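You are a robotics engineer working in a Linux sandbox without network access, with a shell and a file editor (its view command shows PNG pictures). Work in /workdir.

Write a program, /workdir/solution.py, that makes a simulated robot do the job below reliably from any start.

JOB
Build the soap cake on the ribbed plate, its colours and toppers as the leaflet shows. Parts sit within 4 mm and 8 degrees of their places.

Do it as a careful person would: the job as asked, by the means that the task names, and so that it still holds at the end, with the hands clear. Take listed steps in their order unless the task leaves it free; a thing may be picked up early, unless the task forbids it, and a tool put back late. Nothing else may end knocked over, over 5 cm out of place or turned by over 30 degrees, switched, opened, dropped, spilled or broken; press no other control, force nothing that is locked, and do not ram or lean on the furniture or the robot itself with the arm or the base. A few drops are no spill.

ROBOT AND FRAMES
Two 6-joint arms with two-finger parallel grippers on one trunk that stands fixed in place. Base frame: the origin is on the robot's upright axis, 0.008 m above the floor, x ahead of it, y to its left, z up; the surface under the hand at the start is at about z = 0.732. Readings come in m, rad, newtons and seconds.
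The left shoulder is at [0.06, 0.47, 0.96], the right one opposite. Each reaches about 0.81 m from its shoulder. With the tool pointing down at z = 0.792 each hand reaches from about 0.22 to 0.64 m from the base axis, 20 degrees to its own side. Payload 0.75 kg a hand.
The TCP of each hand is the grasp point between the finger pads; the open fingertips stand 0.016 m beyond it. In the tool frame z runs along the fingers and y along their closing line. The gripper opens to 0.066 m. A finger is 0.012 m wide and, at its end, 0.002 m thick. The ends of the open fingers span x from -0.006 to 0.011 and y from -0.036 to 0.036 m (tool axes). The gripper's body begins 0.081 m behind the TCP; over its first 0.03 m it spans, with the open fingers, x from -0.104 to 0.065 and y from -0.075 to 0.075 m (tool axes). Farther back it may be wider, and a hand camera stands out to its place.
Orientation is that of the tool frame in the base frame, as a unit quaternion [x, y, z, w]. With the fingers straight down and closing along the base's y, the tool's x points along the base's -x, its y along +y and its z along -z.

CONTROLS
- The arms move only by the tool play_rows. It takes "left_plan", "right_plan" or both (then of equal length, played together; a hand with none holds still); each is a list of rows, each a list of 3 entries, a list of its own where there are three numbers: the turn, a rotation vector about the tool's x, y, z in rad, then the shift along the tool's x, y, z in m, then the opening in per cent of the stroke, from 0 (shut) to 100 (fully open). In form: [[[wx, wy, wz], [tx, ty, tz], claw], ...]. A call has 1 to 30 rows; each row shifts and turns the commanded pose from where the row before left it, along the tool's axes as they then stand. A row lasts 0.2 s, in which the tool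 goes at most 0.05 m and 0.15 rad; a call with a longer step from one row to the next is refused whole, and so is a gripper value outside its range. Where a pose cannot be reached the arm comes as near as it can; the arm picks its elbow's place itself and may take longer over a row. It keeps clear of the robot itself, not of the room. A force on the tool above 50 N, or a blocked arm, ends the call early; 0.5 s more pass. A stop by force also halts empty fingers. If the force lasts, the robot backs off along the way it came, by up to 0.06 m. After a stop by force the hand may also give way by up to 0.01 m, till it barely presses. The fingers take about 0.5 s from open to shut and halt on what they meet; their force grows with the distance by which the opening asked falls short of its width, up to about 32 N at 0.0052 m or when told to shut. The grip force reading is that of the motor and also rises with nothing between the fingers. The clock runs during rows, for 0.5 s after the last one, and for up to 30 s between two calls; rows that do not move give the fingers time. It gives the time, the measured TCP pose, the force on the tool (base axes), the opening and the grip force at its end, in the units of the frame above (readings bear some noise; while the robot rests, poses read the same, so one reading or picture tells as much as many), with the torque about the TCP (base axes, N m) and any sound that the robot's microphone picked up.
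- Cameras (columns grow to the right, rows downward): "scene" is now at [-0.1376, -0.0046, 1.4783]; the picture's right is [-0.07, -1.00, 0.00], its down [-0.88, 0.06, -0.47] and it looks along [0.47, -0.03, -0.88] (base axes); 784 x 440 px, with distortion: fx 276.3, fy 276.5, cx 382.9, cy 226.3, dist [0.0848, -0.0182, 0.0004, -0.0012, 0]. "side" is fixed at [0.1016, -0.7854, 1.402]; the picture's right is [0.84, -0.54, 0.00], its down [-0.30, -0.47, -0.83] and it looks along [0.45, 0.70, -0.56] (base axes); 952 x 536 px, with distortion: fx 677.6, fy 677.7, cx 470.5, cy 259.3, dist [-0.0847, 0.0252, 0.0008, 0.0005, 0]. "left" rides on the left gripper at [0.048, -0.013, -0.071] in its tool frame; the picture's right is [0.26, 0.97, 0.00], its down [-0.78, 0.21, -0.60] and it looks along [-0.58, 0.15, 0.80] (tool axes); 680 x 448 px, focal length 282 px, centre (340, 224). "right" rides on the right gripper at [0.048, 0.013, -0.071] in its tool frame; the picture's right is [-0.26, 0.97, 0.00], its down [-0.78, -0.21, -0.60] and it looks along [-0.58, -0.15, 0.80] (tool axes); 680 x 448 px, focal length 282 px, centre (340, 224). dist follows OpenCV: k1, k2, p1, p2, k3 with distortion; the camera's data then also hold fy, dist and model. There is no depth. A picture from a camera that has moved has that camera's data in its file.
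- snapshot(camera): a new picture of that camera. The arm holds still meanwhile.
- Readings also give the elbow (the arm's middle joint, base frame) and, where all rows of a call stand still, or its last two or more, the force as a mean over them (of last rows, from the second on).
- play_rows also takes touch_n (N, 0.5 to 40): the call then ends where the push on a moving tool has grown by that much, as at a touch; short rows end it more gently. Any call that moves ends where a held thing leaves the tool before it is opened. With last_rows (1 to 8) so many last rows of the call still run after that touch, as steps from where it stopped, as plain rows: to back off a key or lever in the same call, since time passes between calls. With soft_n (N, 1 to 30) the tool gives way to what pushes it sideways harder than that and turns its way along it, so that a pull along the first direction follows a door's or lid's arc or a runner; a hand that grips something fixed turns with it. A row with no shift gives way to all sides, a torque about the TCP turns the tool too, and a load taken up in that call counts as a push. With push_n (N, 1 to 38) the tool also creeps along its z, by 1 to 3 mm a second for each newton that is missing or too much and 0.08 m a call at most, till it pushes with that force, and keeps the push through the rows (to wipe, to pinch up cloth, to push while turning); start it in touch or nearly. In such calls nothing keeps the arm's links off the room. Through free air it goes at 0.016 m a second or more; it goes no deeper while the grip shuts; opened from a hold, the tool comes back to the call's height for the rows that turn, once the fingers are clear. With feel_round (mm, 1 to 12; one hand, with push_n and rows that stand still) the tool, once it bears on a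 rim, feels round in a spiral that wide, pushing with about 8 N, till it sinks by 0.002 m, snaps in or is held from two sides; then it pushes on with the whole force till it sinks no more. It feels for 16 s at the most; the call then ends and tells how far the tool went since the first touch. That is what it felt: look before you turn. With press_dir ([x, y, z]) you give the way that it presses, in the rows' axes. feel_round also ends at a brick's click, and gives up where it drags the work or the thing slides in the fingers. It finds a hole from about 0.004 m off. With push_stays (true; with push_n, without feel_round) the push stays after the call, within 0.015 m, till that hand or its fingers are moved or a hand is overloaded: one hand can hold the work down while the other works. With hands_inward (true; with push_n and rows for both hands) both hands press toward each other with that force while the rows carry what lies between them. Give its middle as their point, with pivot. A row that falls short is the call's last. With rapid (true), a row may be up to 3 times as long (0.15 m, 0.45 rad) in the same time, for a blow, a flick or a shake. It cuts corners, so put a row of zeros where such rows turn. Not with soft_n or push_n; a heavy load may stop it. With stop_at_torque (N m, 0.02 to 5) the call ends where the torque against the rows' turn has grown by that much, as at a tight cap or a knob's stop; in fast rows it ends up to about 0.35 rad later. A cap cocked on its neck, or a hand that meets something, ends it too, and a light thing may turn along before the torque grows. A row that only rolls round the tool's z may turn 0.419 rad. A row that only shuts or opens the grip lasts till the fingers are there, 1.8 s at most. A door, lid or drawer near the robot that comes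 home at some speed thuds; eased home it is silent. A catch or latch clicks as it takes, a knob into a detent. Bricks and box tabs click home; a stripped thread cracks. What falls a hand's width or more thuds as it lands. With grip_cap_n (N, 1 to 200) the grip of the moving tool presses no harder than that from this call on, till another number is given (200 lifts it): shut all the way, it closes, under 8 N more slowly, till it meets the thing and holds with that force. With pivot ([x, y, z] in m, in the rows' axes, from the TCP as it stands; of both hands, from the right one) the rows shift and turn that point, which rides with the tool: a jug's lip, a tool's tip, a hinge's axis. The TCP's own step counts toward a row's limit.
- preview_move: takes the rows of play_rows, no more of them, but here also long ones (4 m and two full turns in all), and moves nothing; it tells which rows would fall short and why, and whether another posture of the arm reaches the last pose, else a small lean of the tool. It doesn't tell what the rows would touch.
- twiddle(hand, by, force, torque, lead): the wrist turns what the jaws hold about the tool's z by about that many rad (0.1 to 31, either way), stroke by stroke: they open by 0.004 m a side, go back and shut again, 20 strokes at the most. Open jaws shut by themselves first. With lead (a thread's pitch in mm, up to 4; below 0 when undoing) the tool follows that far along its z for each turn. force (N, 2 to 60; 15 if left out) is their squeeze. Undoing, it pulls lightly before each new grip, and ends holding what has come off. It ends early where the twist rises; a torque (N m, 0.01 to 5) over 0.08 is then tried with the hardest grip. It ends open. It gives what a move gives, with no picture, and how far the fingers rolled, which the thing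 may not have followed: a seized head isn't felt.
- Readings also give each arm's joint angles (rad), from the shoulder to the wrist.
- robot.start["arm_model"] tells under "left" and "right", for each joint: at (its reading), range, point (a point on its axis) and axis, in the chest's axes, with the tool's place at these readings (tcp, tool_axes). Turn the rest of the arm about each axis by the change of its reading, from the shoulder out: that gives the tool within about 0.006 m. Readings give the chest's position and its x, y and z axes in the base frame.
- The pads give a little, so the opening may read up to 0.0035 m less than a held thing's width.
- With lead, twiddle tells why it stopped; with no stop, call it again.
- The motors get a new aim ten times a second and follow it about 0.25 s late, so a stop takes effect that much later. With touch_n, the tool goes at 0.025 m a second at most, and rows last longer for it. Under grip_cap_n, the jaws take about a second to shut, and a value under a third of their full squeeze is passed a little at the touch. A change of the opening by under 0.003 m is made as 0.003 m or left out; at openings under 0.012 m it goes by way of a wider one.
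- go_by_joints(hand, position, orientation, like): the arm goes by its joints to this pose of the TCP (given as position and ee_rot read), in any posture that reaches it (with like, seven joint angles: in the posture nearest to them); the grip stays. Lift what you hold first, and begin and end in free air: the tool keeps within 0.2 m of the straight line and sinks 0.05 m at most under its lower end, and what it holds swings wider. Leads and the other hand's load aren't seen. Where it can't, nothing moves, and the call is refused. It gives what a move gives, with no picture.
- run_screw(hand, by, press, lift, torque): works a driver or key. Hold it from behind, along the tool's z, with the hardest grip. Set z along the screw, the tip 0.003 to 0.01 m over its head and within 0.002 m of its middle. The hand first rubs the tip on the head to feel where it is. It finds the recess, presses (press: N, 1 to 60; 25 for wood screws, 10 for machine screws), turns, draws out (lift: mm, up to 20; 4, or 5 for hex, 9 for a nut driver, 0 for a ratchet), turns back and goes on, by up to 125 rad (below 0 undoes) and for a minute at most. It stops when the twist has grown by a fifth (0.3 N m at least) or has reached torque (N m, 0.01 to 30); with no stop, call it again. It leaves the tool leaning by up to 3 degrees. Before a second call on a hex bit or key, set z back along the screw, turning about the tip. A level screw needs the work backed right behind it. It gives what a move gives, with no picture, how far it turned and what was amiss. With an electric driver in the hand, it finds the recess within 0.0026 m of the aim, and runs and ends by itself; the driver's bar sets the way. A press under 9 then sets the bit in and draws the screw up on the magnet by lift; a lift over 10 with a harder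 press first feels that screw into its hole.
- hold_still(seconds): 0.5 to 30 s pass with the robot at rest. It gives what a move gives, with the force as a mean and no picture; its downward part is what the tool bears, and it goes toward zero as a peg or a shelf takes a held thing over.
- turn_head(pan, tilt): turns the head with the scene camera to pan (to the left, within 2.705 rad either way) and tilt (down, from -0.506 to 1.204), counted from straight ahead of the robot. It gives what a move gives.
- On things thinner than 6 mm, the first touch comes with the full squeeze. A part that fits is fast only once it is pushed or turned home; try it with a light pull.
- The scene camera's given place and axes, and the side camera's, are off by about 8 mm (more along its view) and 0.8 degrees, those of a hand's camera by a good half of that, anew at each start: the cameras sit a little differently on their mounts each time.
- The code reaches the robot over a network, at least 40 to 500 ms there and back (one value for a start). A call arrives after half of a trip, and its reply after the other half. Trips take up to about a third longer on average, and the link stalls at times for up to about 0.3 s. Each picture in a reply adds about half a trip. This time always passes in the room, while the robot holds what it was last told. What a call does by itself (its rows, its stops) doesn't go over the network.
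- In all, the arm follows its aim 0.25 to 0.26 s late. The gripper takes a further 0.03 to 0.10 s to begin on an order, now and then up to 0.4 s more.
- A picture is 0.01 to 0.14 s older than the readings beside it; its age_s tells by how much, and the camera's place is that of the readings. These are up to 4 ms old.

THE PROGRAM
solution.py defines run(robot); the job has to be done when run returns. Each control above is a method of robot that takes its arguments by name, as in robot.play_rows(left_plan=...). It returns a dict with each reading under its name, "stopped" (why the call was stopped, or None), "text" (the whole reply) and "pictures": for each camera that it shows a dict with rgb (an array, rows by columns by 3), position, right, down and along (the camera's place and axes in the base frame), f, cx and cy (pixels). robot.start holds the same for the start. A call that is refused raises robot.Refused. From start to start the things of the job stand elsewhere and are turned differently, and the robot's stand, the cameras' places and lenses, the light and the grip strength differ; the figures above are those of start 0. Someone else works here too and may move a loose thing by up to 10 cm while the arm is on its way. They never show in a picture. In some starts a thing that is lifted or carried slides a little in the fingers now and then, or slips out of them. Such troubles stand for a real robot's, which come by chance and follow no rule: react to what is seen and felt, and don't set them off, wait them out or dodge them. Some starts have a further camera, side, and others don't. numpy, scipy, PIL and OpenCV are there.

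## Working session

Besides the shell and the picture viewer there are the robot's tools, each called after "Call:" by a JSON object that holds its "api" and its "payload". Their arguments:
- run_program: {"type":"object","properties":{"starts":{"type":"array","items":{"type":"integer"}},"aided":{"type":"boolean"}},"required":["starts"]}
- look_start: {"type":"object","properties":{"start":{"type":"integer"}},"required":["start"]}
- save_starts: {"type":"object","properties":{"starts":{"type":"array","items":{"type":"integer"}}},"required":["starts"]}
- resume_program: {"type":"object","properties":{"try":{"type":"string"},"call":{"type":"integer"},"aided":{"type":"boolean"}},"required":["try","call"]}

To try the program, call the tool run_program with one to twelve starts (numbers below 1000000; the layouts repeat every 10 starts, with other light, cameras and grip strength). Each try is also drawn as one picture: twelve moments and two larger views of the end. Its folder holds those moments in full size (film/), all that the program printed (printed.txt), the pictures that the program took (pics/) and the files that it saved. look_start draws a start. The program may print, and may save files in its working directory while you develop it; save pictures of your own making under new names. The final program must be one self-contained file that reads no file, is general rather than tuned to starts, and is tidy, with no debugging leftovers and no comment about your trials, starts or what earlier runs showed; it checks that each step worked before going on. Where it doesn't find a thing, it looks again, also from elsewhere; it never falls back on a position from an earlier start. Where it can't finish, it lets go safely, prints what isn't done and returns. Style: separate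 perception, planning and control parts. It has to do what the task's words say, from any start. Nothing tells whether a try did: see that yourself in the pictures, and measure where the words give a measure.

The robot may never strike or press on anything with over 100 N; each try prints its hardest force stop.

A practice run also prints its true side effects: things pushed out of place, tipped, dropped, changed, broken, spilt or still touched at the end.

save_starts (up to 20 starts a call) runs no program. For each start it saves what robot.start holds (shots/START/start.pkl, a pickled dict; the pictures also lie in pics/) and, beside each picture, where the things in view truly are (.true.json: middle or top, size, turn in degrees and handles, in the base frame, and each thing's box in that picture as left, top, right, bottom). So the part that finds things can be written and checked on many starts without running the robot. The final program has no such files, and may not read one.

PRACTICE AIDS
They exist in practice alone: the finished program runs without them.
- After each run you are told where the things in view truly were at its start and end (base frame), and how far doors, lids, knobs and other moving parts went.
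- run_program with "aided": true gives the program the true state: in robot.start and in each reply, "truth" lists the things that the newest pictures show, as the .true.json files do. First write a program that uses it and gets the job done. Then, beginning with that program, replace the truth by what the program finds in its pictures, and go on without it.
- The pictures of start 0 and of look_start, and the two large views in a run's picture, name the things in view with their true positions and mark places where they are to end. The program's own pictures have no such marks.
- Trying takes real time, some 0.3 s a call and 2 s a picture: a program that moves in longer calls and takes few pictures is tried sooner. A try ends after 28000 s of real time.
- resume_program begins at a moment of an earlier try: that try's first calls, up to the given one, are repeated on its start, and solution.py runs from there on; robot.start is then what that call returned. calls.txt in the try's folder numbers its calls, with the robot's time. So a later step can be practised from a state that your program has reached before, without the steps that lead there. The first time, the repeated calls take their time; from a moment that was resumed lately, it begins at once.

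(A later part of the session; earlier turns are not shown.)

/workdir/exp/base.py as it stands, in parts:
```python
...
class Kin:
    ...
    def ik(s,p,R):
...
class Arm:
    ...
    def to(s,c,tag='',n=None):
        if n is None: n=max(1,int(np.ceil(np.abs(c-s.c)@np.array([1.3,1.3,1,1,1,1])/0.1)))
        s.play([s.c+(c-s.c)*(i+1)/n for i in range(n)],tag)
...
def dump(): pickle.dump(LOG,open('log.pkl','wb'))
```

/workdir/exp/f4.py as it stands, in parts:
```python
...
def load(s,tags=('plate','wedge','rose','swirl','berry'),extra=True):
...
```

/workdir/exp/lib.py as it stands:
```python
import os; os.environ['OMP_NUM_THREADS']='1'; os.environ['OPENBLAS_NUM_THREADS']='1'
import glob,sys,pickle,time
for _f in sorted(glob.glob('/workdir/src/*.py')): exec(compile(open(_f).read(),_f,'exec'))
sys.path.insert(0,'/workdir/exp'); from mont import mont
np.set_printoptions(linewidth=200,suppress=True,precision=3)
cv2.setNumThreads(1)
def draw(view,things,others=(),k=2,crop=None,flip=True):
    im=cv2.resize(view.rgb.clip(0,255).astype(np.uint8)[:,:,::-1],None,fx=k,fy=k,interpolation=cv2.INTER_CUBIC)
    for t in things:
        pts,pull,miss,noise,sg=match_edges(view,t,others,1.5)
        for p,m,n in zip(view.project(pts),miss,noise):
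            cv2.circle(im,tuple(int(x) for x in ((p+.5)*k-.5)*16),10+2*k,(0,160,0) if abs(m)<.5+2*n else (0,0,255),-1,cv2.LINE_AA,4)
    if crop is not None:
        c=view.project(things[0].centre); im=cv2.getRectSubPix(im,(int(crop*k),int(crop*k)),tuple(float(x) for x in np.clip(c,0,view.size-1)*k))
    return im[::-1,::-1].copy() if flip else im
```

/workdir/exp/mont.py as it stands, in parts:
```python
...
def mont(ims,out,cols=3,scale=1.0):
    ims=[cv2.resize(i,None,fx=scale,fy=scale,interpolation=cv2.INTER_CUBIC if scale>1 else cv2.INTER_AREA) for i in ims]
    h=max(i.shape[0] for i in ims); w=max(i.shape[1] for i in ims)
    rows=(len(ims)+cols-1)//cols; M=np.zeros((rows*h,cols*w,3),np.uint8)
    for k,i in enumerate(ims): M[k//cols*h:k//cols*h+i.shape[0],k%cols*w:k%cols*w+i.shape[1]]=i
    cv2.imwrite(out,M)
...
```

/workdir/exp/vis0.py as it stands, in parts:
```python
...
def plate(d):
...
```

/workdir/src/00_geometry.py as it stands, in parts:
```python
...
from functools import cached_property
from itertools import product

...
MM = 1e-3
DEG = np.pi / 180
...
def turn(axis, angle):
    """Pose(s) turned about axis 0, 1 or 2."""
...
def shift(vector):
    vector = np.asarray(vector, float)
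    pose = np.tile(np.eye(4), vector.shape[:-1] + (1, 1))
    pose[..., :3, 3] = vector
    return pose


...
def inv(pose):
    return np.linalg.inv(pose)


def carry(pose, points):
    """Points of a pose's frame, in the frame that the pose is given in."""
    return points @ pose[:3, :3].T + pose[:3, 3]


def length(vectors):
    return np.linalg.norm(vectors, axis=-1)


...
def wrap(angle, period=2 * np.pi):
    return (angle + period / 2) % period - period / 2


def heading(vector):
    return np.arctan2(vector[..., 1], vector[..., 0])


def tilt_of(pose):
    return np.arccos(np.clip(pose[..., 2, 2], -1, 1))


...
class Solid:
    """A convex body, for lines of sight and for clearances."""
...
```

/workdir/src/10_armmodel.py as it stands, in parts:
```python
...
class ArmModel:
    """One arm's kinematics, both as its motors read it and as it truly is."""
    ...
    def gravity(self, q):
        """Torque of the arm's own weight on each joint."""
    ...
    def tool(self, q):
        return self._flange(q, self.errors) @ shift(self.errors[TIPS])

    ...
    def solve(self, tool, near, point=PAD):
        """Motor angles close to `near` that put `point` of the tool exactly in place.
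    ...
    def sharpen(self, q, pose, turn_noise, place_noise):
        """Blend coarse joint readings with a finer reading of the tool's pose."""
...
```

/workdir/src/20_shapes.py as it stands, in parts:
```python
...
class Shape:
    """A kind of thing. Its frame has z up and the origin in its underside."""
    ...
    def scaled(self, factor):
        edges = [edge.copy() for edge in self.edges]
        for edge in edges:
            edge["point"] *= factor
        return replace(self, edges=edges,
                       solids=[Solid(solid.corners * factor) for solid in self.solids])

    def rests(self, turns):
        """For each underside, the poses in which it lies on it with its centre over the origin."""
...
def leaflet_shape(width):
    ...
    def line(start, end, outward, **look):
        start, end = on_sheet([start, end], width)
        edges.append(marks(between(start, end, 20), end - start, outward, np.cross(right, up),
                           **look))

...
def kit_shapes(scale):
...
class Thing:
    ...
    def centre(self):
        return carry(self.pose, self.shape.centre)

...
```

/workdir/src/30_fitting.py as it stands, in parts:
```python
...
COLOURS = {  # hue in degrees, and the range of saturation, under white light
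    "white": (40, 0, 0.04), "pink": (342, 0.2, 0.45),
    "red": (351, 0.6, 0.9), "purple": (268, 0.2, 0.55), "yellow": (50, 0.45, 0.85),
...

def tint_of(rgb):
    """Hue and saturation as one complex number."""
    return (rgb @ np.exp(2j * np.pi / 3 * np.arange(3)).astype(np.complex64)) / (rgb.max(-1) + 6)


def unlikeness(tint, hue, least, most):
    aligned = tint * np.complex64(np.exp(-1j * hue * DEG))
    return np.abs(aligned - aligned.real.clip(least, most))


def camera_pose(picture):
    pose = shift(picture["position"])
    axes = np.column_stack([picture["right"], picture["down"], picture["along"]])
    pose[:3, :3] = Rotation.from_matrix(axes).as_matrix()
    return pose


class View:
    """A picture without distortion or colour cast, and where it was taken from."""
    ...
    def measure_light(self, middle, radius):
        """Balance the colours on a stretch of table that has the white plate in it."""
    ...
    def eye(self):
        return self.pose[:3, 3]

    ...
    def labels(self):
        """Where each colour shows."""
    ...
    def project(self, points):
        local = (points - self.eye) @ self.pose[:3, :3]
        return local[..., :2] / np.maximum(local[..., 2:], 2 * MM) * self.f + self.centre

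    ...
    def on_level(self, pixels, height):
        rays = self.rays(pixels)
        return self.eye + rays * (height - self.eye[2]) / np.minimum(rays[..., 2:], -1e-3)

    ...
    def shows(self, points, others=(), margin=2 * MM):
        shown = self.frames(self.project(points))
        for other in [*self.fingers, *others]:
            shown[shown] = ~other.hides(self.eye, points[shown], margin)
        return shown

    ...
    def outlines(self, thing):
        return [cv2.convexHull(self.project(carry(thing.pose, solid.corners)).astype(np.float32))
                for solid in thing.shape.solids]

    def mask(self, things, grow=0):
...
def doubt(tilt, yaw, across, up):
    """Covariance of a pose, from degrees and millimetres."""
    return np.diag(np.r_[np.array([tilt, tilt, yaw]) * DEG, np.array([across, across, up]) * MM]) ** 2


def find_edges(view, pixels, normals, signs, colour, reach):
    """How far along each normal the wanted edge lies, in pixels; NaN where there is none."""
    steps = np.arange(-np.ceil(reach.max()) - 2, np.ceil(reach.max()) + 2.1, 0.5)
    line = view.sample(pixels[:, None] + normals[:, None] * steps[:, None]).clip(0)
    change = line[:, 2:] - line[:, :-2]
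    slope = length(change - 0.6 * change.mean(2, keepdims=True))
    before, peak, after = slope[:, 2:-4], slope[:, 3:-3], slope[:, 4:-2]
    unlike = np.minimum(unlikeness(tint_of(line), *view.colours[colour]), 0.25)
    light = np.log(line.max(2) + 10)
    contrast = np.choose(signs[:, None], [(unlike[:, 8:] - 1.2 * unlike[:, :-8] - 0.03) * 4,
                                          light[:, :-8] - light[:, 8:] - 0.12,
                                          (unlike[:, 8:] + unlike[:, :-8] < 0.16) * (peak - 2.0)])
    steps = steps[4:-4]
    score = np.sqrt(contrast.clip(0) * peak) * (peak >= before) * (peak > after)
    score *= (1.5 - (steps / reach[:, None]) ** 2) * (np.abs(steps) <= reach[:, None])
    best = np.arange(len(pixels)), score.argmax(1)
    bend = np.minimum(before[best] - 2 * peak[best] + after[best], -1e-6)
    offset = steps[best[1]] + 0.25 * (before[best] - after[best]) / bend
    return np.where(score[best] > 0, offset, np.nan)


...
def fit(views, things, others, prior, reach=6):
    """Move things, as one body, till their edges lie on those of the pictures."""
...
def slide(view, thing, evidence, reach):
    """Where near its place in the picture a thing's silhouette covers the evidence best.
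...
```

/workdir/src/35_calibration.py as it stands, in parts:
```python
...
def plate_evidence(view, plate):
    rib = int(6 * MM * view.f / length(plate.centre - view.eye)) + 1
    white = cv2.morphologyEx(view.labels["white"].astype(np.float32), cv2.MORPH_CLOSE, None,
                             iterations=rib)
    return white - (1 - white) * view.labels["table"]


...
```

```bash
cd /workdir && python3 - <<'E'
p='/workdir/src/30_fitting.py'; s=open(p).read()
a=s.index('    "white": (40'); b=s.index('def tint_of')
s=s[:a]+'''    "white": (40, 0, 0.03), "pink": (338, 0.2, 0.33), "red": (350, 0.5, 0.75),
    "purple": (258, 0.22, 0.42), "yellow": (50, 0.4, 0.65), "green": (90, 0.23, 0.42),
    "brown": (23, 0.24, 0.42),
}


'''+s[b:]
s=s.replace('''    unlike = np.minimum(unlikeness(tint_of(line), *view.colours[colour]), 0.25)
    light = np.log(line.max(2) + 10)
    contrast = np.choose(signs[:, None], [(unlike[:, 8:] - 1.2 * unlike[:, :-8] - 0.03) * 4,
                                          light[:, :-8] - light[:, 8:] - 0.12,
                                          (unlike[:, 8:] + unlike[:, :-8] < 0.16) * (peak - 2.0)])
''','''    look = view.colours[colour]
    like = (1 - unlikeness(tint_of(line), *look) / (0.25 + 0.5 * look[1])).clip(0)
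    inner, outer, light = like[:, :-8], like[:, 8:], np.log(line.max(2) + 10)
    contrast = np.choose(signs[:, None], [(inner - outer - 0.15) * inner,
                                          light[:, :-8] - light[:, 8:] - 0.08,
                                          (inner + outer > 1.5) * (peak - 2.0)])
''')
open(p,'w').write(s)
E
cat > src/40_survey.py <<'E'
# =============================================================================
# Perception: what lies where
# =============================================================================

PARTS = {"pink": ["wedge", "rose"], "purple": ["wedge"], "yellow": ["wedge"], "green": ["wedge"],
         "brown": ["core"], "red": ["berry"], "white": ["swirl"]}
RACKS = ["rack of 4", "rack of 5"]
WORK_AREA = np.array([[0.12, -0.9], [1.05, 0.9]])
WORK_MIDDLE = np.array([0.48, 0, 0.735])    # roughly; the true level is measured


def blobs(mask, least=6):
    """Patches of a mask, the largest first, each as its pixels."""
    count, index, stats, _ = cv2.connectedComponentsWithStats(mask.astype(np.uint8))
    for number in sorted(range(1, count), key=lambda n: -stats[n, 4]):
        left, top, width, height, area = stats[number]
        if area >= least:
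            patch = index[top:top + height, left:left + width] == number
            yield np.argwhere(patch)[:, ::-1] + [left, top]


def covered_table(view):
    """Where something stands before the table, within the table's outline."""
    table = cv2.morphologyEx(view.labels["table"].astype(np.uint8), cv2.MORPH_OPEN, None)
    outline = np.zeros_like(table)
    for pixels in islice(blobs(table), 1):
        cv2.fillConvexPoly(outline, cv2.convexHull(pixels.astype(np.int32)), 1)
    return cv2.erode(outline, None, iterations=3) > table


def move_to_pixel(thing, view, pixel):
    thing.pose = shift(view.on_level(pixel, thing.centre[2]) - thing.centre) @ thing.pose


def stand_on(thing, eye, level):
    """Give a thing of unknown size the size at which it stands on the table; returns the factor."""
    factor = (eye[2] - level) / (eye[2] - thing.pose[2, 3])
    thing.shape = thing.shape.scaled(factor)
    thing.pose = shift((thing.pose[:3, 3] - eye) * (factor - 1)) @ thing.pose
    return factor


def find_leaflet(view, level):
    """The leaflet, from the largest notch in the table's outline."""
    white = cv2.morphologyEx(view.labels["white"].astype(np.uint8), cv2.MORPH_CLOSE, None)
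    sheets = cv2.morphologyEx(white * covered_table(view), cv2.MORPH_OPEN, None)
    for pixels in islice(blobs(sheets, 300), 3):
        def border(axis, pick, keep):
            at = np.unique(pixels[:, axis])[keep]
            return siegelslopes([pick(pixels[pixels[:, axis] == a, 1 - axis]) for a in at], at)

        slope, start = border(0, max, slice(5, -5))
        sides = border(1, min, slice(1, -3)), border(1, max, slice(1, -3))
        ends = [np.linalg.solve([[-slope, 1], [1, -lean]], [start, at]) for lean, at in sides]
        left, right = view.on_level(np.add(ends, [[-0.5, 0.5], [0.5, 0.5]]), level)
        if 0.28 < length(left - right) < 0.65:
            pose = shift((left + right) / 2) @ turn(2, heading(left - right) - np.pi / 2)
            leaflet = Thing(leaflet_shape(length(left - right)), "white", pose)
            if fit([view], [leaflet], [], doubt(2, 2, 5, 3), 5).support > 0.3:
                return leaflet
    return None


class World:
    """All that is known of the table."""

    def __init__(self):
        self.scale, self.level = 1.0, WORK_MIDDLE[2]
        self.shapes = kit_shapes(self.scale)
        self.plate = Thing(self.shapes["plate"], "white", shift(WORK_MIDDLE))
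        self.leaflet = None
        self.loose = []         # parts that are not yet in their places, and the racks
        self.built = {}         # the part in each filled place

    def rescale(self, factor):
        self.scale *= factor
        self.shapes = kit_shapes(self.scale)
        self.plate.shape = self.shapes["plate"]

    @property
    def cake(self):
        return [self.plate, *self.built.values()]

    @property
    def things(self):
        return [*self.cake, *self.loose] + ([self.leaflet] if self.leaflet else [])

    def others(self, thing):
        return [other for other in self.things if other is not thing]

    def forget(self, thing):
        self.loose = [other for other in self.loose if other is not thing]
        self.built = {place: part for place, part in self.built.items() if part is not thing}

    def move_cake(self, plate_pose):
        move = plate_pose @ inv(self.plate.pose)
        for thing in self.cake:
            thing.pose = move @ thing.pose

    def follow_cake(self, view, prior, reach, held=()):
        """Refine the cake's pose from a picture; keep the old one if they do not match."""
        before = self.plate.pose
        firm = [thing for thing in self.cake if thing.shape.name not in HEADS]
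        result = fit([view], firm, [*self.things, *held], prior, reach)
        if not result.good:
            self.move_cake(before)
        return result

    def find_cake(self, view):
        """Look for the plate, with what stands on it, anywhere in a picture."""
        before, tries = self.plate.pose, []
        evidence = plate_evidence(view, self.plate)
        for part in self.built.values():
            evidence[view.labels[part.colour]] = 1
        evidence[(evidence > 0) & ~covered_table(view)] = 0
        whole = Shape("cake", [Solid(carry(inv(before), thing.corners)) for thing in self.cake], [])
        probe = Thing(whole, "white", before)
        for reach in (250, 20):
            move_to_pixel(probe, view, slide(view, probe, evidence, reach)[0])
        turns = np.arange(0, 360 if self.built else 45, 11.25) * DEG
        for yaw in turns:
            self.move_cake(probe.pose @ turn(2, yaw))
            result = self.follow_cake(view, doubt(0.5, 8, 15, 25 if self.leaflet is None else 3), 7)
            tries.append((result.closeness * result.good, self.plate.pose))
        closeness, pose = max(tries, key=lambda pair: pair[0])
        if not self.built:
            pose = pose @ turn(2, wrap(heading(pose[:, 0]), np.pi / 4) - heading(pose[:, 0]))
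        self.move_cake(pose if closeness else before)
        return closeness > 0

    def grounds(self, view, pixel, above):
        """Heights of the surfaces on which a thing seen at this pixel could stand."""
        spot = view.on_level(pixel, self.level + above)
        inside = (spot[:2] > WORK_AREA[0]).all() and (spot[:2] < WORK_AREA[1]).all()
        levels = [self.level] if inside and view.shows(spot[None], self.things, -MM)[0] else []
        for thing in self.things:
            if thing is not self.leaflet and thing.shape.name not in HEADS:
                top = thing.corners[:, 2].max()
                spot = view.on_level(pixel, top + above)
                if (thing.distance(spot - (above + 2 * MM) * Z) < 3 * MM
                        and view.shows(spot[None], self.things, -MM)[0]
                        and all(abs(top - level) > 4 * MM for level in levels)):
                    levels.append(top)
        return levels

    def recognise(self, view, colour, pixels, evidence):
        """The thing that explains a patch of colour best, if any does."""
        middle, guesses = pixels.mean(0), []
        for name in PARTS[colour] + (RACKS if colour == "brown" else []):
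            shape = self.shapes[name]
            for level in self.grounds(view, middle, shape.height * 0.45):
                spot = view.on_level(middle, level + shape.height * 0.45)
                zoom = view.f / ((spot - view.eye) @ view.pose[:3, 2])
                if not 0.4 < len(pixels) / (shape.radius * shape.height * zoom ** 2) < 15:
                    continue
                reach = np.ptp(pixels, axis=0).max() / 2 + 3
                for face, poses in enumerate(shape.rests(36 if name in RACKS else 18)):
                    things = [Thing(shape, colour, shift([*spot[:2], level]) @ pose) for pose in poses]
                    slid = [(*slide(view, thing, evidence, reach), face, thing) for thing in things]
                    guesses += sorted(slid, key=lambda guess: -guess[1])[:1 if face else 3]
        enough = max([0.45] + [score - 0.2 for _, score, _, _ in guesses])
        best, best_worth = None, 0
        for pixel, score, face, thing in guesses:
            if score >= enough:
                move_to_pixel(thing, view, pixel)
                result = self.settle(view, thing, 5 * MM * view.f / length(thing.centre - view.eye))
                worth = result.closeness + score + 0.3 * result.hole + 0.12 * (face == 0)
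                worth -= 0.1 * (thing.corners[:, 2].min() > self.level + 5 * MM)
                if result.good and worth > best_worth:
                    best, best_worth = thing, worth
        return best

    def settle(self, view, thing, reach):
        """Fit a thing that lies at rest, letting it tilt only where the picture asks for that."""
        if thing.shape.name in RACKS:
            result = fit([view], [thing], self.things, doubt(0.3, 5, 20, 20), reach + 4)
            stand_on(thing, view.eye, self.level)
        else:
            lying = thing.shape.name in HEADS and tilt_of(thing.pose) > 20 * DEG
            perched = thing.corners[:, 2].min() > self.level + 4 * MM
            prior = doubt(8 if perched else 4 if lying else 0.3, 12, 5, 4 if perched else 1.2)
            result = fit([view], [thing], self.things, prior, reach + 2)
        thing.seen_from = length(thing.centre - view.eye)
        return result

    def presence(self, view, thing):
        """Share of a thing's place in the picture that has its colour; None if it is hidden."""
        corners = thing.shape.solids[0].corners
        mix = np.random.default_rng(0).dirichlet(np.full(len(corners), 2 / len(corners)), 60)
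        points = carry(thing.pose, mix @ corners)
        points = points[view.shows(points, self.others(thing), 0)]
        column, row = view.project(points).round().astype(int).T
        counts = {colour: label[row, column].sum() for colour, label in view.labels.items()}
        return counts[thing.colour] / sum(counts.values()) if sum(counts.values()) > 40 else None

    def review(self, view):
        """Check the known things against a picture, and add those that are new in it."""
        doubtful = []
        for thing in [*self.built.values(), *self.loose]:
            presence, distance = self.presence(view, thing), length(thing.centre - view.eye)
            if presence is None or distance > (0.35 if view.fingers else 2):
                continue
            if presence < 0.25:
                self.forget(thing)
            elif thing in self.loose and (presence < 0.6 or distance < max(thing.seen_from, 0.22)):
                kept = replace(thing)
                result = self.settle(view, thing, 5 * MM * view.f / distance)
                if result.support < 0.75 or result.hole < 0.4 or kept.seen_from > 0.4 > distance:
                    self.forget(thing)
                    doubtful.append(thing if result.good else kept)
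        self.discover(view)
        self.loose += [thing for thing in doubtful
                       if not any(other.colour == thing.colour and other.distance(thing.centre) < 0.01
                                  for other in self.loose)]

    def discover(self, view):
        for colour in PARTS:
            explains = [thing for thing in self.things if colour in (thing.colour, "white")]
            fresh = view.labels[colour] & ~view.mask(explains, grow=1)
            fresh = cv2.morphologyEx(fresh.astype(np.uint8), cv2.MORPH_OPEN, None)
            bridged = cv2.dilate(fresh * np.uint8(colour != "white"), None, iterations=6)
            for pixels in blobs(fresh | (bridged & view.labels["white"]), 16):
                for _ in range(3):
                    pixels = pixels[fresh[pixels[:, 1], pixels[:, 0]] > 0]
                    evidence = fresh.astype(np.float32) - view.labels["table"]
                    thing = len(pixels) >= 16 and self.recognise(view, colour, pixels, evidence)
                    if not thing:
                        break
                    fresh[view.mask([thing], grow=2)] = 0
                    self.add(thing, view)

    def add(self, thing, view):
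        """Take in a newly seen thing, unless a closer look has shown another in its spot."""
        rivals = [other for other in self.things
                  if min(other.distance(thing.centre), thing.distance(other.centre)) < 3 * MM]
        too_far = bool(view.fingers) and thing.seen_from > 0.45
        if not too_far and all(other in self.loose and other.seen_from > 0.8 * thing.seen_from
                               for other in rivals):
            self.loose = [other for other in self.loose if other not in rivals] + [thing]


E
sed -i 's/^from itertools import product/from itertools import islice, product/' src/00_geometry.py
cat > exp/e5.py <<'E'
def run(robot):
    R=Arm(robot,'right'); L=Arm(robot,'left')
    for a,s in((L,1),(R,-1)): a.to(a.k.ik(np.array([0.25,0.62*s,1.0]),tool(0,0)))
    robot.turn_head(pan=0,tilt=0.85); r=robot.snapshot(camera='scene')
    pickle.dump(dict(scene=r['pictures']['scene'],truth=r['truth']),open('scene.pkl','wb'))
E
cat > exp/f8.py <<'E'
exec(open('/workdir/exp/lib.py').read())
def show(v,w,k=2,flip=False):
    im=cv2.resize(v.rgb.clip(0,255).astype(np.uint8)[:,:,::-1],None,fx=k,fy=k,interpolation=cv2.INTER_CUBIC)
    for t in w.things:
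        if (t.centre-v.eye)@v.pose[:3,2]<.03: continue
        for o in v.outlines(t): cv2.polylines(im,[(((o+.5)*k-.5)*16).clip(-1e6,1e6).astype(np.int32)],True,(0,0,255) if tilt_of(t.pose)>.2 else (0,90,0),1,cv2.LINE_AA,4)
    return im[::-1,::-1].copy() if flip else im
if __name__=='__main__':
  from collections import Counter
  ims=[]
  for s in(0,3,7):
    sc=[l for l in pickle.load(open(f'runs/007_start{s}/log.pkl','rb')) if l['tag']=='scene'][0]; T=sc['truth']; t0=time.time()
    v=View(sc['scene'],camera_pose(sc['scene'])); v.measure_light(WORK_MIDDLE,.22); w=World()
    print(w.find_cake(v)); w.rescale(stand_on(w.plate,v.eye,w.level)); w.leaflet=find_leaflet(v,w.level); w.review(v)
    print(s,w.scale,w.plate.pose[:3,3],heading(w.plate.pose[:,0])/DEG,T[0],Counter(t.shape.name for t in w.loose),time.time()-t0, tilt_of(w.leaflet.pose)/DEG)
    for t in T[1:]:
        o=min(w.loose,key=lambda o:length(o.centre-t['centre']))
        if 'wedge' in t['name']: print(((o.centre-t['centre'])*1e3).round(),round(wrap(heading(o.pose[:,0])/DEG-t['yaw'],360)),end='; ')
    ims.append(show(v,w)[120:720,260:1320])
  mont(ims,'view/a.png',2,.9)
E
python3 exp/f8.py
```

```text
True
0 0.9349149101576425 [ 0.488 -0.062  0.735] 1.0169242779680265 {'name': 'ribbed cake plate', 'centre': [0.512, -0.065, 0.739], 'size': [0.187, 0.187, 0.014], 'yaw': -89.0, 'tilt': 0, 'foot_top_z': [0.732, 0.746]} Counter({'wedge': 7, 'swirl': 4, 'rose': 2, 'rack of 5': 1, 'rack of 4': 1, 'core': 1, 'berry': 1}) 2.1704885959625244 4.093516859208254
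[-22.   0.   3.] 0; [-18.   0.   3.] 0; [-27.   2.   3.] 116; [-20.   2.   3.] -2; [-3. 13.  5.] -51; [-24.   3.   3.] -2; [-18.   1.   3.] 1; [-29.   8.   3.] 1; True
3 1.0210078567961067 [ 0.516 -0.1    0.735] -4.714823280788075 {'name': 'ribbed cake plate', 'centre': [0.49, -0.091, 0.749], 'size': [0.197, 0.197, 0.015], 'yaw': -95.0, 'tilt': 0, 'foot_top_z': [0.741, 0.756]} Counter({'wedge': 8, 'berry': 4, 'swirl': 4, 'rose': 1, 'rack of 5': 1, 'rack of 4': 1, 'core': 1}) 2.4339261054992676 3.170585421744713
[ 23. -20.  -6.] 0; [31. -2. -6.] -1; [19. -7. -7.] 1; [21. -4. -6.] 1; [23. -4. -7.] 0; [ 32. -14.  -6.] 0; [20. -1. -6.] 1; [ 26. -15.  -6.] 1; True
7 1.0631788454245263 [0.446 0.023 0.735] 5.2764758979407445 {'name': 'ribbed cake plate', 'centre': [0.438, 0.024, 0.74], 'size': [0.211, 0.211, 0.016], 'yaw': 95.0, 'tilt': 0, 'foot_top_z': [0.732, 0.748]} Counter({'wedge': 8, 'berry': 4, 'swirl': 4, 'rose': 1, 'rack of 5': 1, 'rack of 4': 1, 'core': 1}) 2.254908561706543 3.5366850034708137
[11. -4.  3.] 0; [8. 1. 3.] -1; [7. 0. 3.] 0; [9. 1. 3.] -1; [ 8. -1.  3.] 0; [10.  0.  3.] -1; [10. -2.  3.] 0; [11. -1.  3.] 1; 
```

View /workdir/view/a.png

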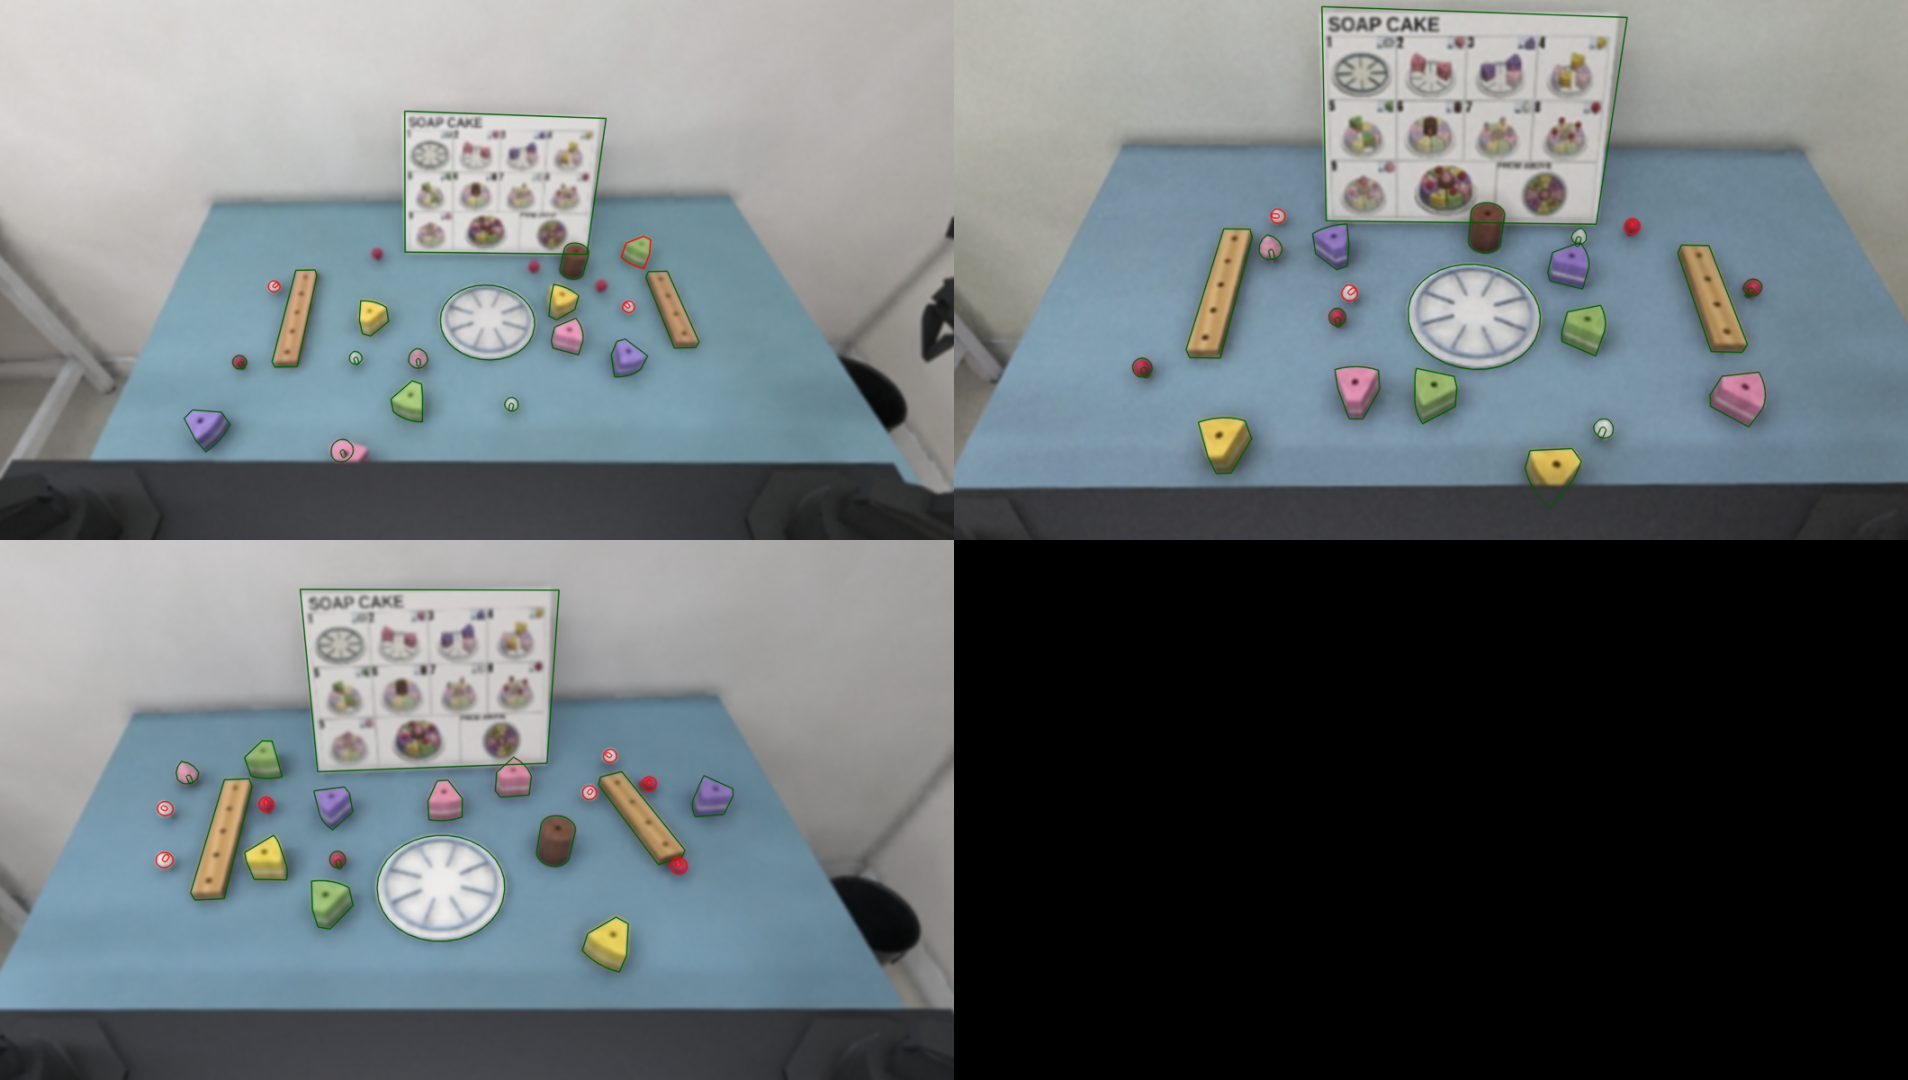

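```bash
cd /workdir && cat > exp/g1.py <<'E'
exec(open('/workdir/exp/f2.py').read().split("if __name__")[0])
L=pickle.load(open('runs/006_start0/log.pkl','rb')); m=ArmModel('right',st); q0=None
for a,b in zip(L,L[1:]):
    if b['tag']=='pic stair':
        q=m.sharpen(b['q'],camera_pose(b['pic'])@inv(m.mount),3e-4,1e-4)
        if q0 is None: q0=q
        print(((a['c']-q0)*1e3).round(0),((q-q0)*1e3).round(1),((b['q']-q0)*1e3).round(1))
for s in(0,3,7):
    L=pickle.load(open(f'runs/007_start{s}/log.pkl','rb'))
    for side in('left','right'):
        m=ArmModel(side,st); D=[]; prev=None
        for a,b in zip(L,L[1:]):
            if b['tag']=='pic plate' and a['side']==side and a['tag']=='go':
                c=a['c']*m.signs; q=a['q']*m.signs
                if prev is not None: D.append((c-q,m.gravity(q),np.sign(c-prev)))
                prev=c
        D=np.array(D); print(s,side,end=' ')
        for j in range(6):
            A=np.column_stack([D[:,1,j] if j in(1,2,4) else 1+0*D[:,1,j],D[:,2,j] if j!=1 else 1+0*D[:,1,j]]); x=np.linalg.lstsq(A,D[:,0,j],rcond=None)[0]; print((x*1e3).round(1),((A@x-D[:,0,j]).std()*1e3).round(1),end='|')
        print()
E
python3 exp/g1.py
```

```text
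[-1. -5. -9.  3.  6. -2.] [0. 0. 0. 0. 0. 0.] [ 0.5 -1.   0.7 -0.2  0.5 -0.6]
[ 0. -3. -7.  5.  8. -0.] [0.3 1.4 1.  4.9 0.9 0.6] [ 0.5  1.   0.7  5.8  0.5 -0.6]
[ 1. -1. -5.  7. 10.  2.] [0.2 4.  1.3 5.2 7.4 1.3] [0.5 5.  0.7 5.8 7.5 1.4]
[ 2.  1. -3.  9. 12.  4.] [0.1 6.6 3.9 9.9 7.4 1.3] [0.5 6.  2.7 8.8 7.5 1.4]
[ 3.  3. -1. 11. 14.  6.] [ 1.3 11.8  3.8 10.  14.9  3.5] [ 0.5 12.   4.7  8.8 14.5  2.4]
[ 4.  5.  1. 13. 16.  8.] [ 1.9 16.1  4.  14.7 17.5  4.9] [ 2.5 17.   4.7 13.8 17.5  4.4]
[ 5.  7.  3. 15. 18. 10.] [ 4.7 16.9  6.6 14.7 16.3  8.9] [ 4.5 17.   7.7 13.8 16.5  8.4]
[ 6.  9.  5. 17. 20. 12.] [ 4.7 16.6  9.3 20.2 15.9  6.6] [ 4.5 17.   9.7 18.8 16.5  6.4]
[ 7. 11.  7. 19. 22. 14.] [ 5.3 18.5 12.2 18.1 19.9 19. ] [ 6.5 18.  11.7 17.8 19.5 18.4]
[ 8. 13.  9. 21. 24. 16.] [ 7.4 19.  18.  17.4 17.  21.1] [ 7.5 18.  18.7 17.8 17.5 20.4]
[ 9. 15. 11. 23. 26. 18.] [ 6.9 22.4 18.4 22.6 16.6 19.8] [ 7.5 22.  18.7 22.8 17.5 20.4]
[10. 17. 13. 25. 28. 20.] [ 8.3 25.3 18.4 22.5 25.2 23.1] [ 7.5 25.  18.7 22.8 24.5 22.4]
[11. 19. 15. 27. 30. 22.] [ 8.6 26.9 17.8 26.  27.3 23.7] [ 7.5 27.  18.7 25.8 26.5 23.4]
[12. 21. 17. 29. 32. 24.] [10.  31.8 18.9 25.7 35.9 27.6] [ 9.5 31.  18.7 25.8 33.5 25.4]
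[13. 23. 19. 31. 34. 26.] [13.9 34.2 18.7 30.1 38.7 29.1] [13.5 32.  18.7 27.8 35.5 29.4]
[14. 25. 21. 33. 36. 28.] [13.5 34.2 20.9 30.7 36.1 28.8] [13.5 34.  21.7 29.8 35.5 29.4]
[13. 23. 19. 31. 34. 26.] [13.5 34.2 20.9 30.7 36.1 28.8] [13.5 34.  21.7 29.8 35.5 29.4]
[12. 21. 17. 29. 32. 24.] [13.6 34.1 21.4 30.6 28.7 28.7] [13.5 34.  21.7 29.8 28.5 29.4]
[11. 19. 15. 27. 30. 22.] [13.  34.2 21.  27.4 31.5 22.3] [13.5 34.  21.7 27.8 31.5 22.4]
[10. 17. 13. 25. 28. 20.] [12.6 34.2 18.  28.  35.3 22.3] [13.5 34.  18.7 27.8 35.5 22.4]
[ 9. 15. 11. 23. 26. 18.] [12.3 34.1 13.8 22.5 26.9 22.2] [13.5 34.  14.7 22.8 28.5 22.4]
[ 8. 13.  9. 21. 24. 16.] [10.4 34.1 10.2 22.3 31.7 20. ] [ 9.5 34.  11.7 22.8 31.5 18.4]
[ 7. 11.  7. 19. 22. 14.] [ 9.9 34.1  9.5 17.6 27.1 19.6] [ 9.5 34.   9.7 17.8 29.5 18.4]
[ 6.  9.  5. 17. 20. 12.] [ 8.2 34.1  9.6 17.5 23.9 17.5] [ 7.5 34.   9.7 17.8 23.5 16.4]
[ 5.  7.  3. 15. 18. 10.] [ 5.3 33.9 10.1 19.4 23.6  3.3] [ 6.5 34.   9.7 18.8 23.5  2.4]
[ 4.  5.  1. 13. 16.  8.] [ 5.3 34.1  9.3 13.4 21.7  5. ] [ 6.5 34.   9.7 13.8 21.5  4.4]
[ 3.  3. -1. 11. 14.  6.] [ 5.4 33.5 10.2 13.3 16.9  5. ] [ 6.5 34.   9.7 13.8 16.5  4.4]
[ 2.  1. -3.  9. 12.  4.] [ 1.5 34.   9.7 13.7 17.   1.1] [ 2.5 34.   9.7 13.8 16.5  1.4]
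[ 1. -1. -5.  7. 10.  2.] [ 1.8 34.5  9.2  7.1 15.   2.4] [ 2.5 34.   9.7  6.8 14.5  2.4]
[ 0. -3. -7.  5.  8. -0.] [ 2.1 34.4  6.4  6.9  9.8  2.8] [ 2.5 34.   7.7  6.8  9.5  2.4]
[-1. -5. -9.  3.  6. -2.] [ 1.6 34.   1.9  1.1  9.4  2.5] [ 2.5 34.   2.7  1.8  9.5  2.4]
[ -2.  -7. -11.   1.   4.  -4.] [ 0.5 31.9 -3.1  1.2  4.2  1. ] [ 0.5 32.  -2.3  1.8  3.5  1.4]
[ -3.  -9. -13.  -1.   2.  -6.] [-0.5 31.7 -6.6 -4.3  4.9 -0.5] [-0.5 31.  -6.3 -0.2  7.5 -0.6]
[ -4. -11. -15.  -3.  -0.  -8.] [-0.6 29.5 -5.2 -4.8  6.2  0.4] [-0.5 29.  -6.3 -5.2  5.5 -0.6]
[ -5. -13. -17.  -5.  -2. -10.] [-1.9 25.7 -6.2 -4.8  2.2 -1.8] [-0.5 25.  -6.3 -5.2  2.5 -2.6]
[ -6. -15. -19.  -7.  -4. -12.] [ -3.1  24.   -9.8  -5.8   2.7 -11.7] [ -2.5  24.   -9.3  -5.2   2.5 -12.6]
[ -7. -17. -21.  -9.  -6. -14.] [ -6.   21.9  -9.4  -5.9  -4.7 -16.2] [ -6.5  22.   -9.3  -5.2  -4.5 -16.6]
[ -8. -19. -23. -11.  -8. -16.] [ -6.   21.4  -9.7 -10.7  -4.7 -16.4] [ -6.5  22.   -9.3 -10.2  -4.5 -16.6]
[ -9. -21. -25. -13. -10. -18.] [ -6.   17.3 -10.5 -10.1  -8.3 -18.1] [ -6.5  17.   -9.3 -10.2  -8.5 -18.6]
[-10. -23. -27. -15. -12. -20.] [ -8.5  14.8 -16.3 -13.6 -10.6 -21.5] [ -6.5  17.  -16.3 -14.2  -8.5 -21.6]
[-11. -25. -29. -17. -14. -22.] [ -8.7  15.2 -19.6 -17.4 -10.8 -22.5] [ -7.5  15.  -18.3 -17.2 -11.5 -23.6]
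[-12. -27. -31. -19. -16. -24.] [ -9.7  11.1 -22.9 -17.4 -15.8 -24.5] [ -9.5  12.  -23.3 -17.2 -15.5 -25.6]
[-13. -29. -33. -21. -18. -26.] [-10.6   9.4 -24.8 -20.7 -15.4 -25.8] [-11.5  10.  -23.3 -21.2 -15.5 -26.6]
[-14. -31. -35. -23. -20. -28.] [-11.9   8.8 -27.8 -20.4 -13.8 -26. ] [-11.5  10.  -29.3 -21.2 -13.5 -26.6]
[-15. -33. -37. -25. -22. -30.] [-12.1   8.7 -34.9 -24.5 -11.5 -25.9] [-11.5   8.  -34.3 -24.2 -11.5 -26.6]
[-16. -35. -39. -27. -24. -32.] [-13.5   3.8 -36.1 -27.6 -20.8 -28.5] [-13.5   6.  -36.3 -28.2 -18.5 -28.6]
[-17. -37. -41. -29. -26. -34.] [-16.4   3.4 -35.8 -27.5 -19.6 -32.9] [-16.5   3.  -36.3 -28.2 -20.5 -33.6]
[-18. -39. -43. -31. -28. -36.] [-16.2   0.6 -35.3 -30.9 -19.6 -32.7] [-16.5   1.  -36.3 -31.2 -20.5 -33.6]
0 left [-2.5  1.5] 1.8|[  1.9 -21.4] 5.7|[-4.6  1.5] 9.4|[1.4 0.6] 4.3|[14.5  1.8] 5.1|[-3.2 -0.9] 6.9|
0 right [-3.1  0.7] 1.8|[-1.9  6.3] 3.6|[-0.8  2.1] 3.2|[-1.2  2.4] 2.9|[-15.3   1. ] 3.3|[5.2 1. ] 3.6|
3 left [3.9 1. ] 1.7|[-1.5  6.4] 4.7|[-3.4  2. ] 6.7|[1.5 0.9] 4.7|[ 0.6 -0.7] 5.5|[-3.1  0.4] 5.4|
3 right [2.3 1.8] 1.7|[-1.8  7.8] 5.8|[-1.5  1. ] 10.1|[-2.9  1. ] 3.4|[-10.    0.4] 5.7|[2.1 0.5] 4.2|
7 left [-1.1  1.1] 1.7|[-2.  11.7] 2.1|[-2.3  2.9] 5.5|[1.9 1.1] 3.4|[0.5 1.8] 3.7|[-3.2 -0.4] 3.1|
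7 right [0.7 1.5] 1.7|[-3.3  9.8] 4.0|[2.3 1.8] 6.0|[3.1 0.3] 4.1|[-30.4   1. ] 4.3|[-2.9  0.1] 4.1|
```

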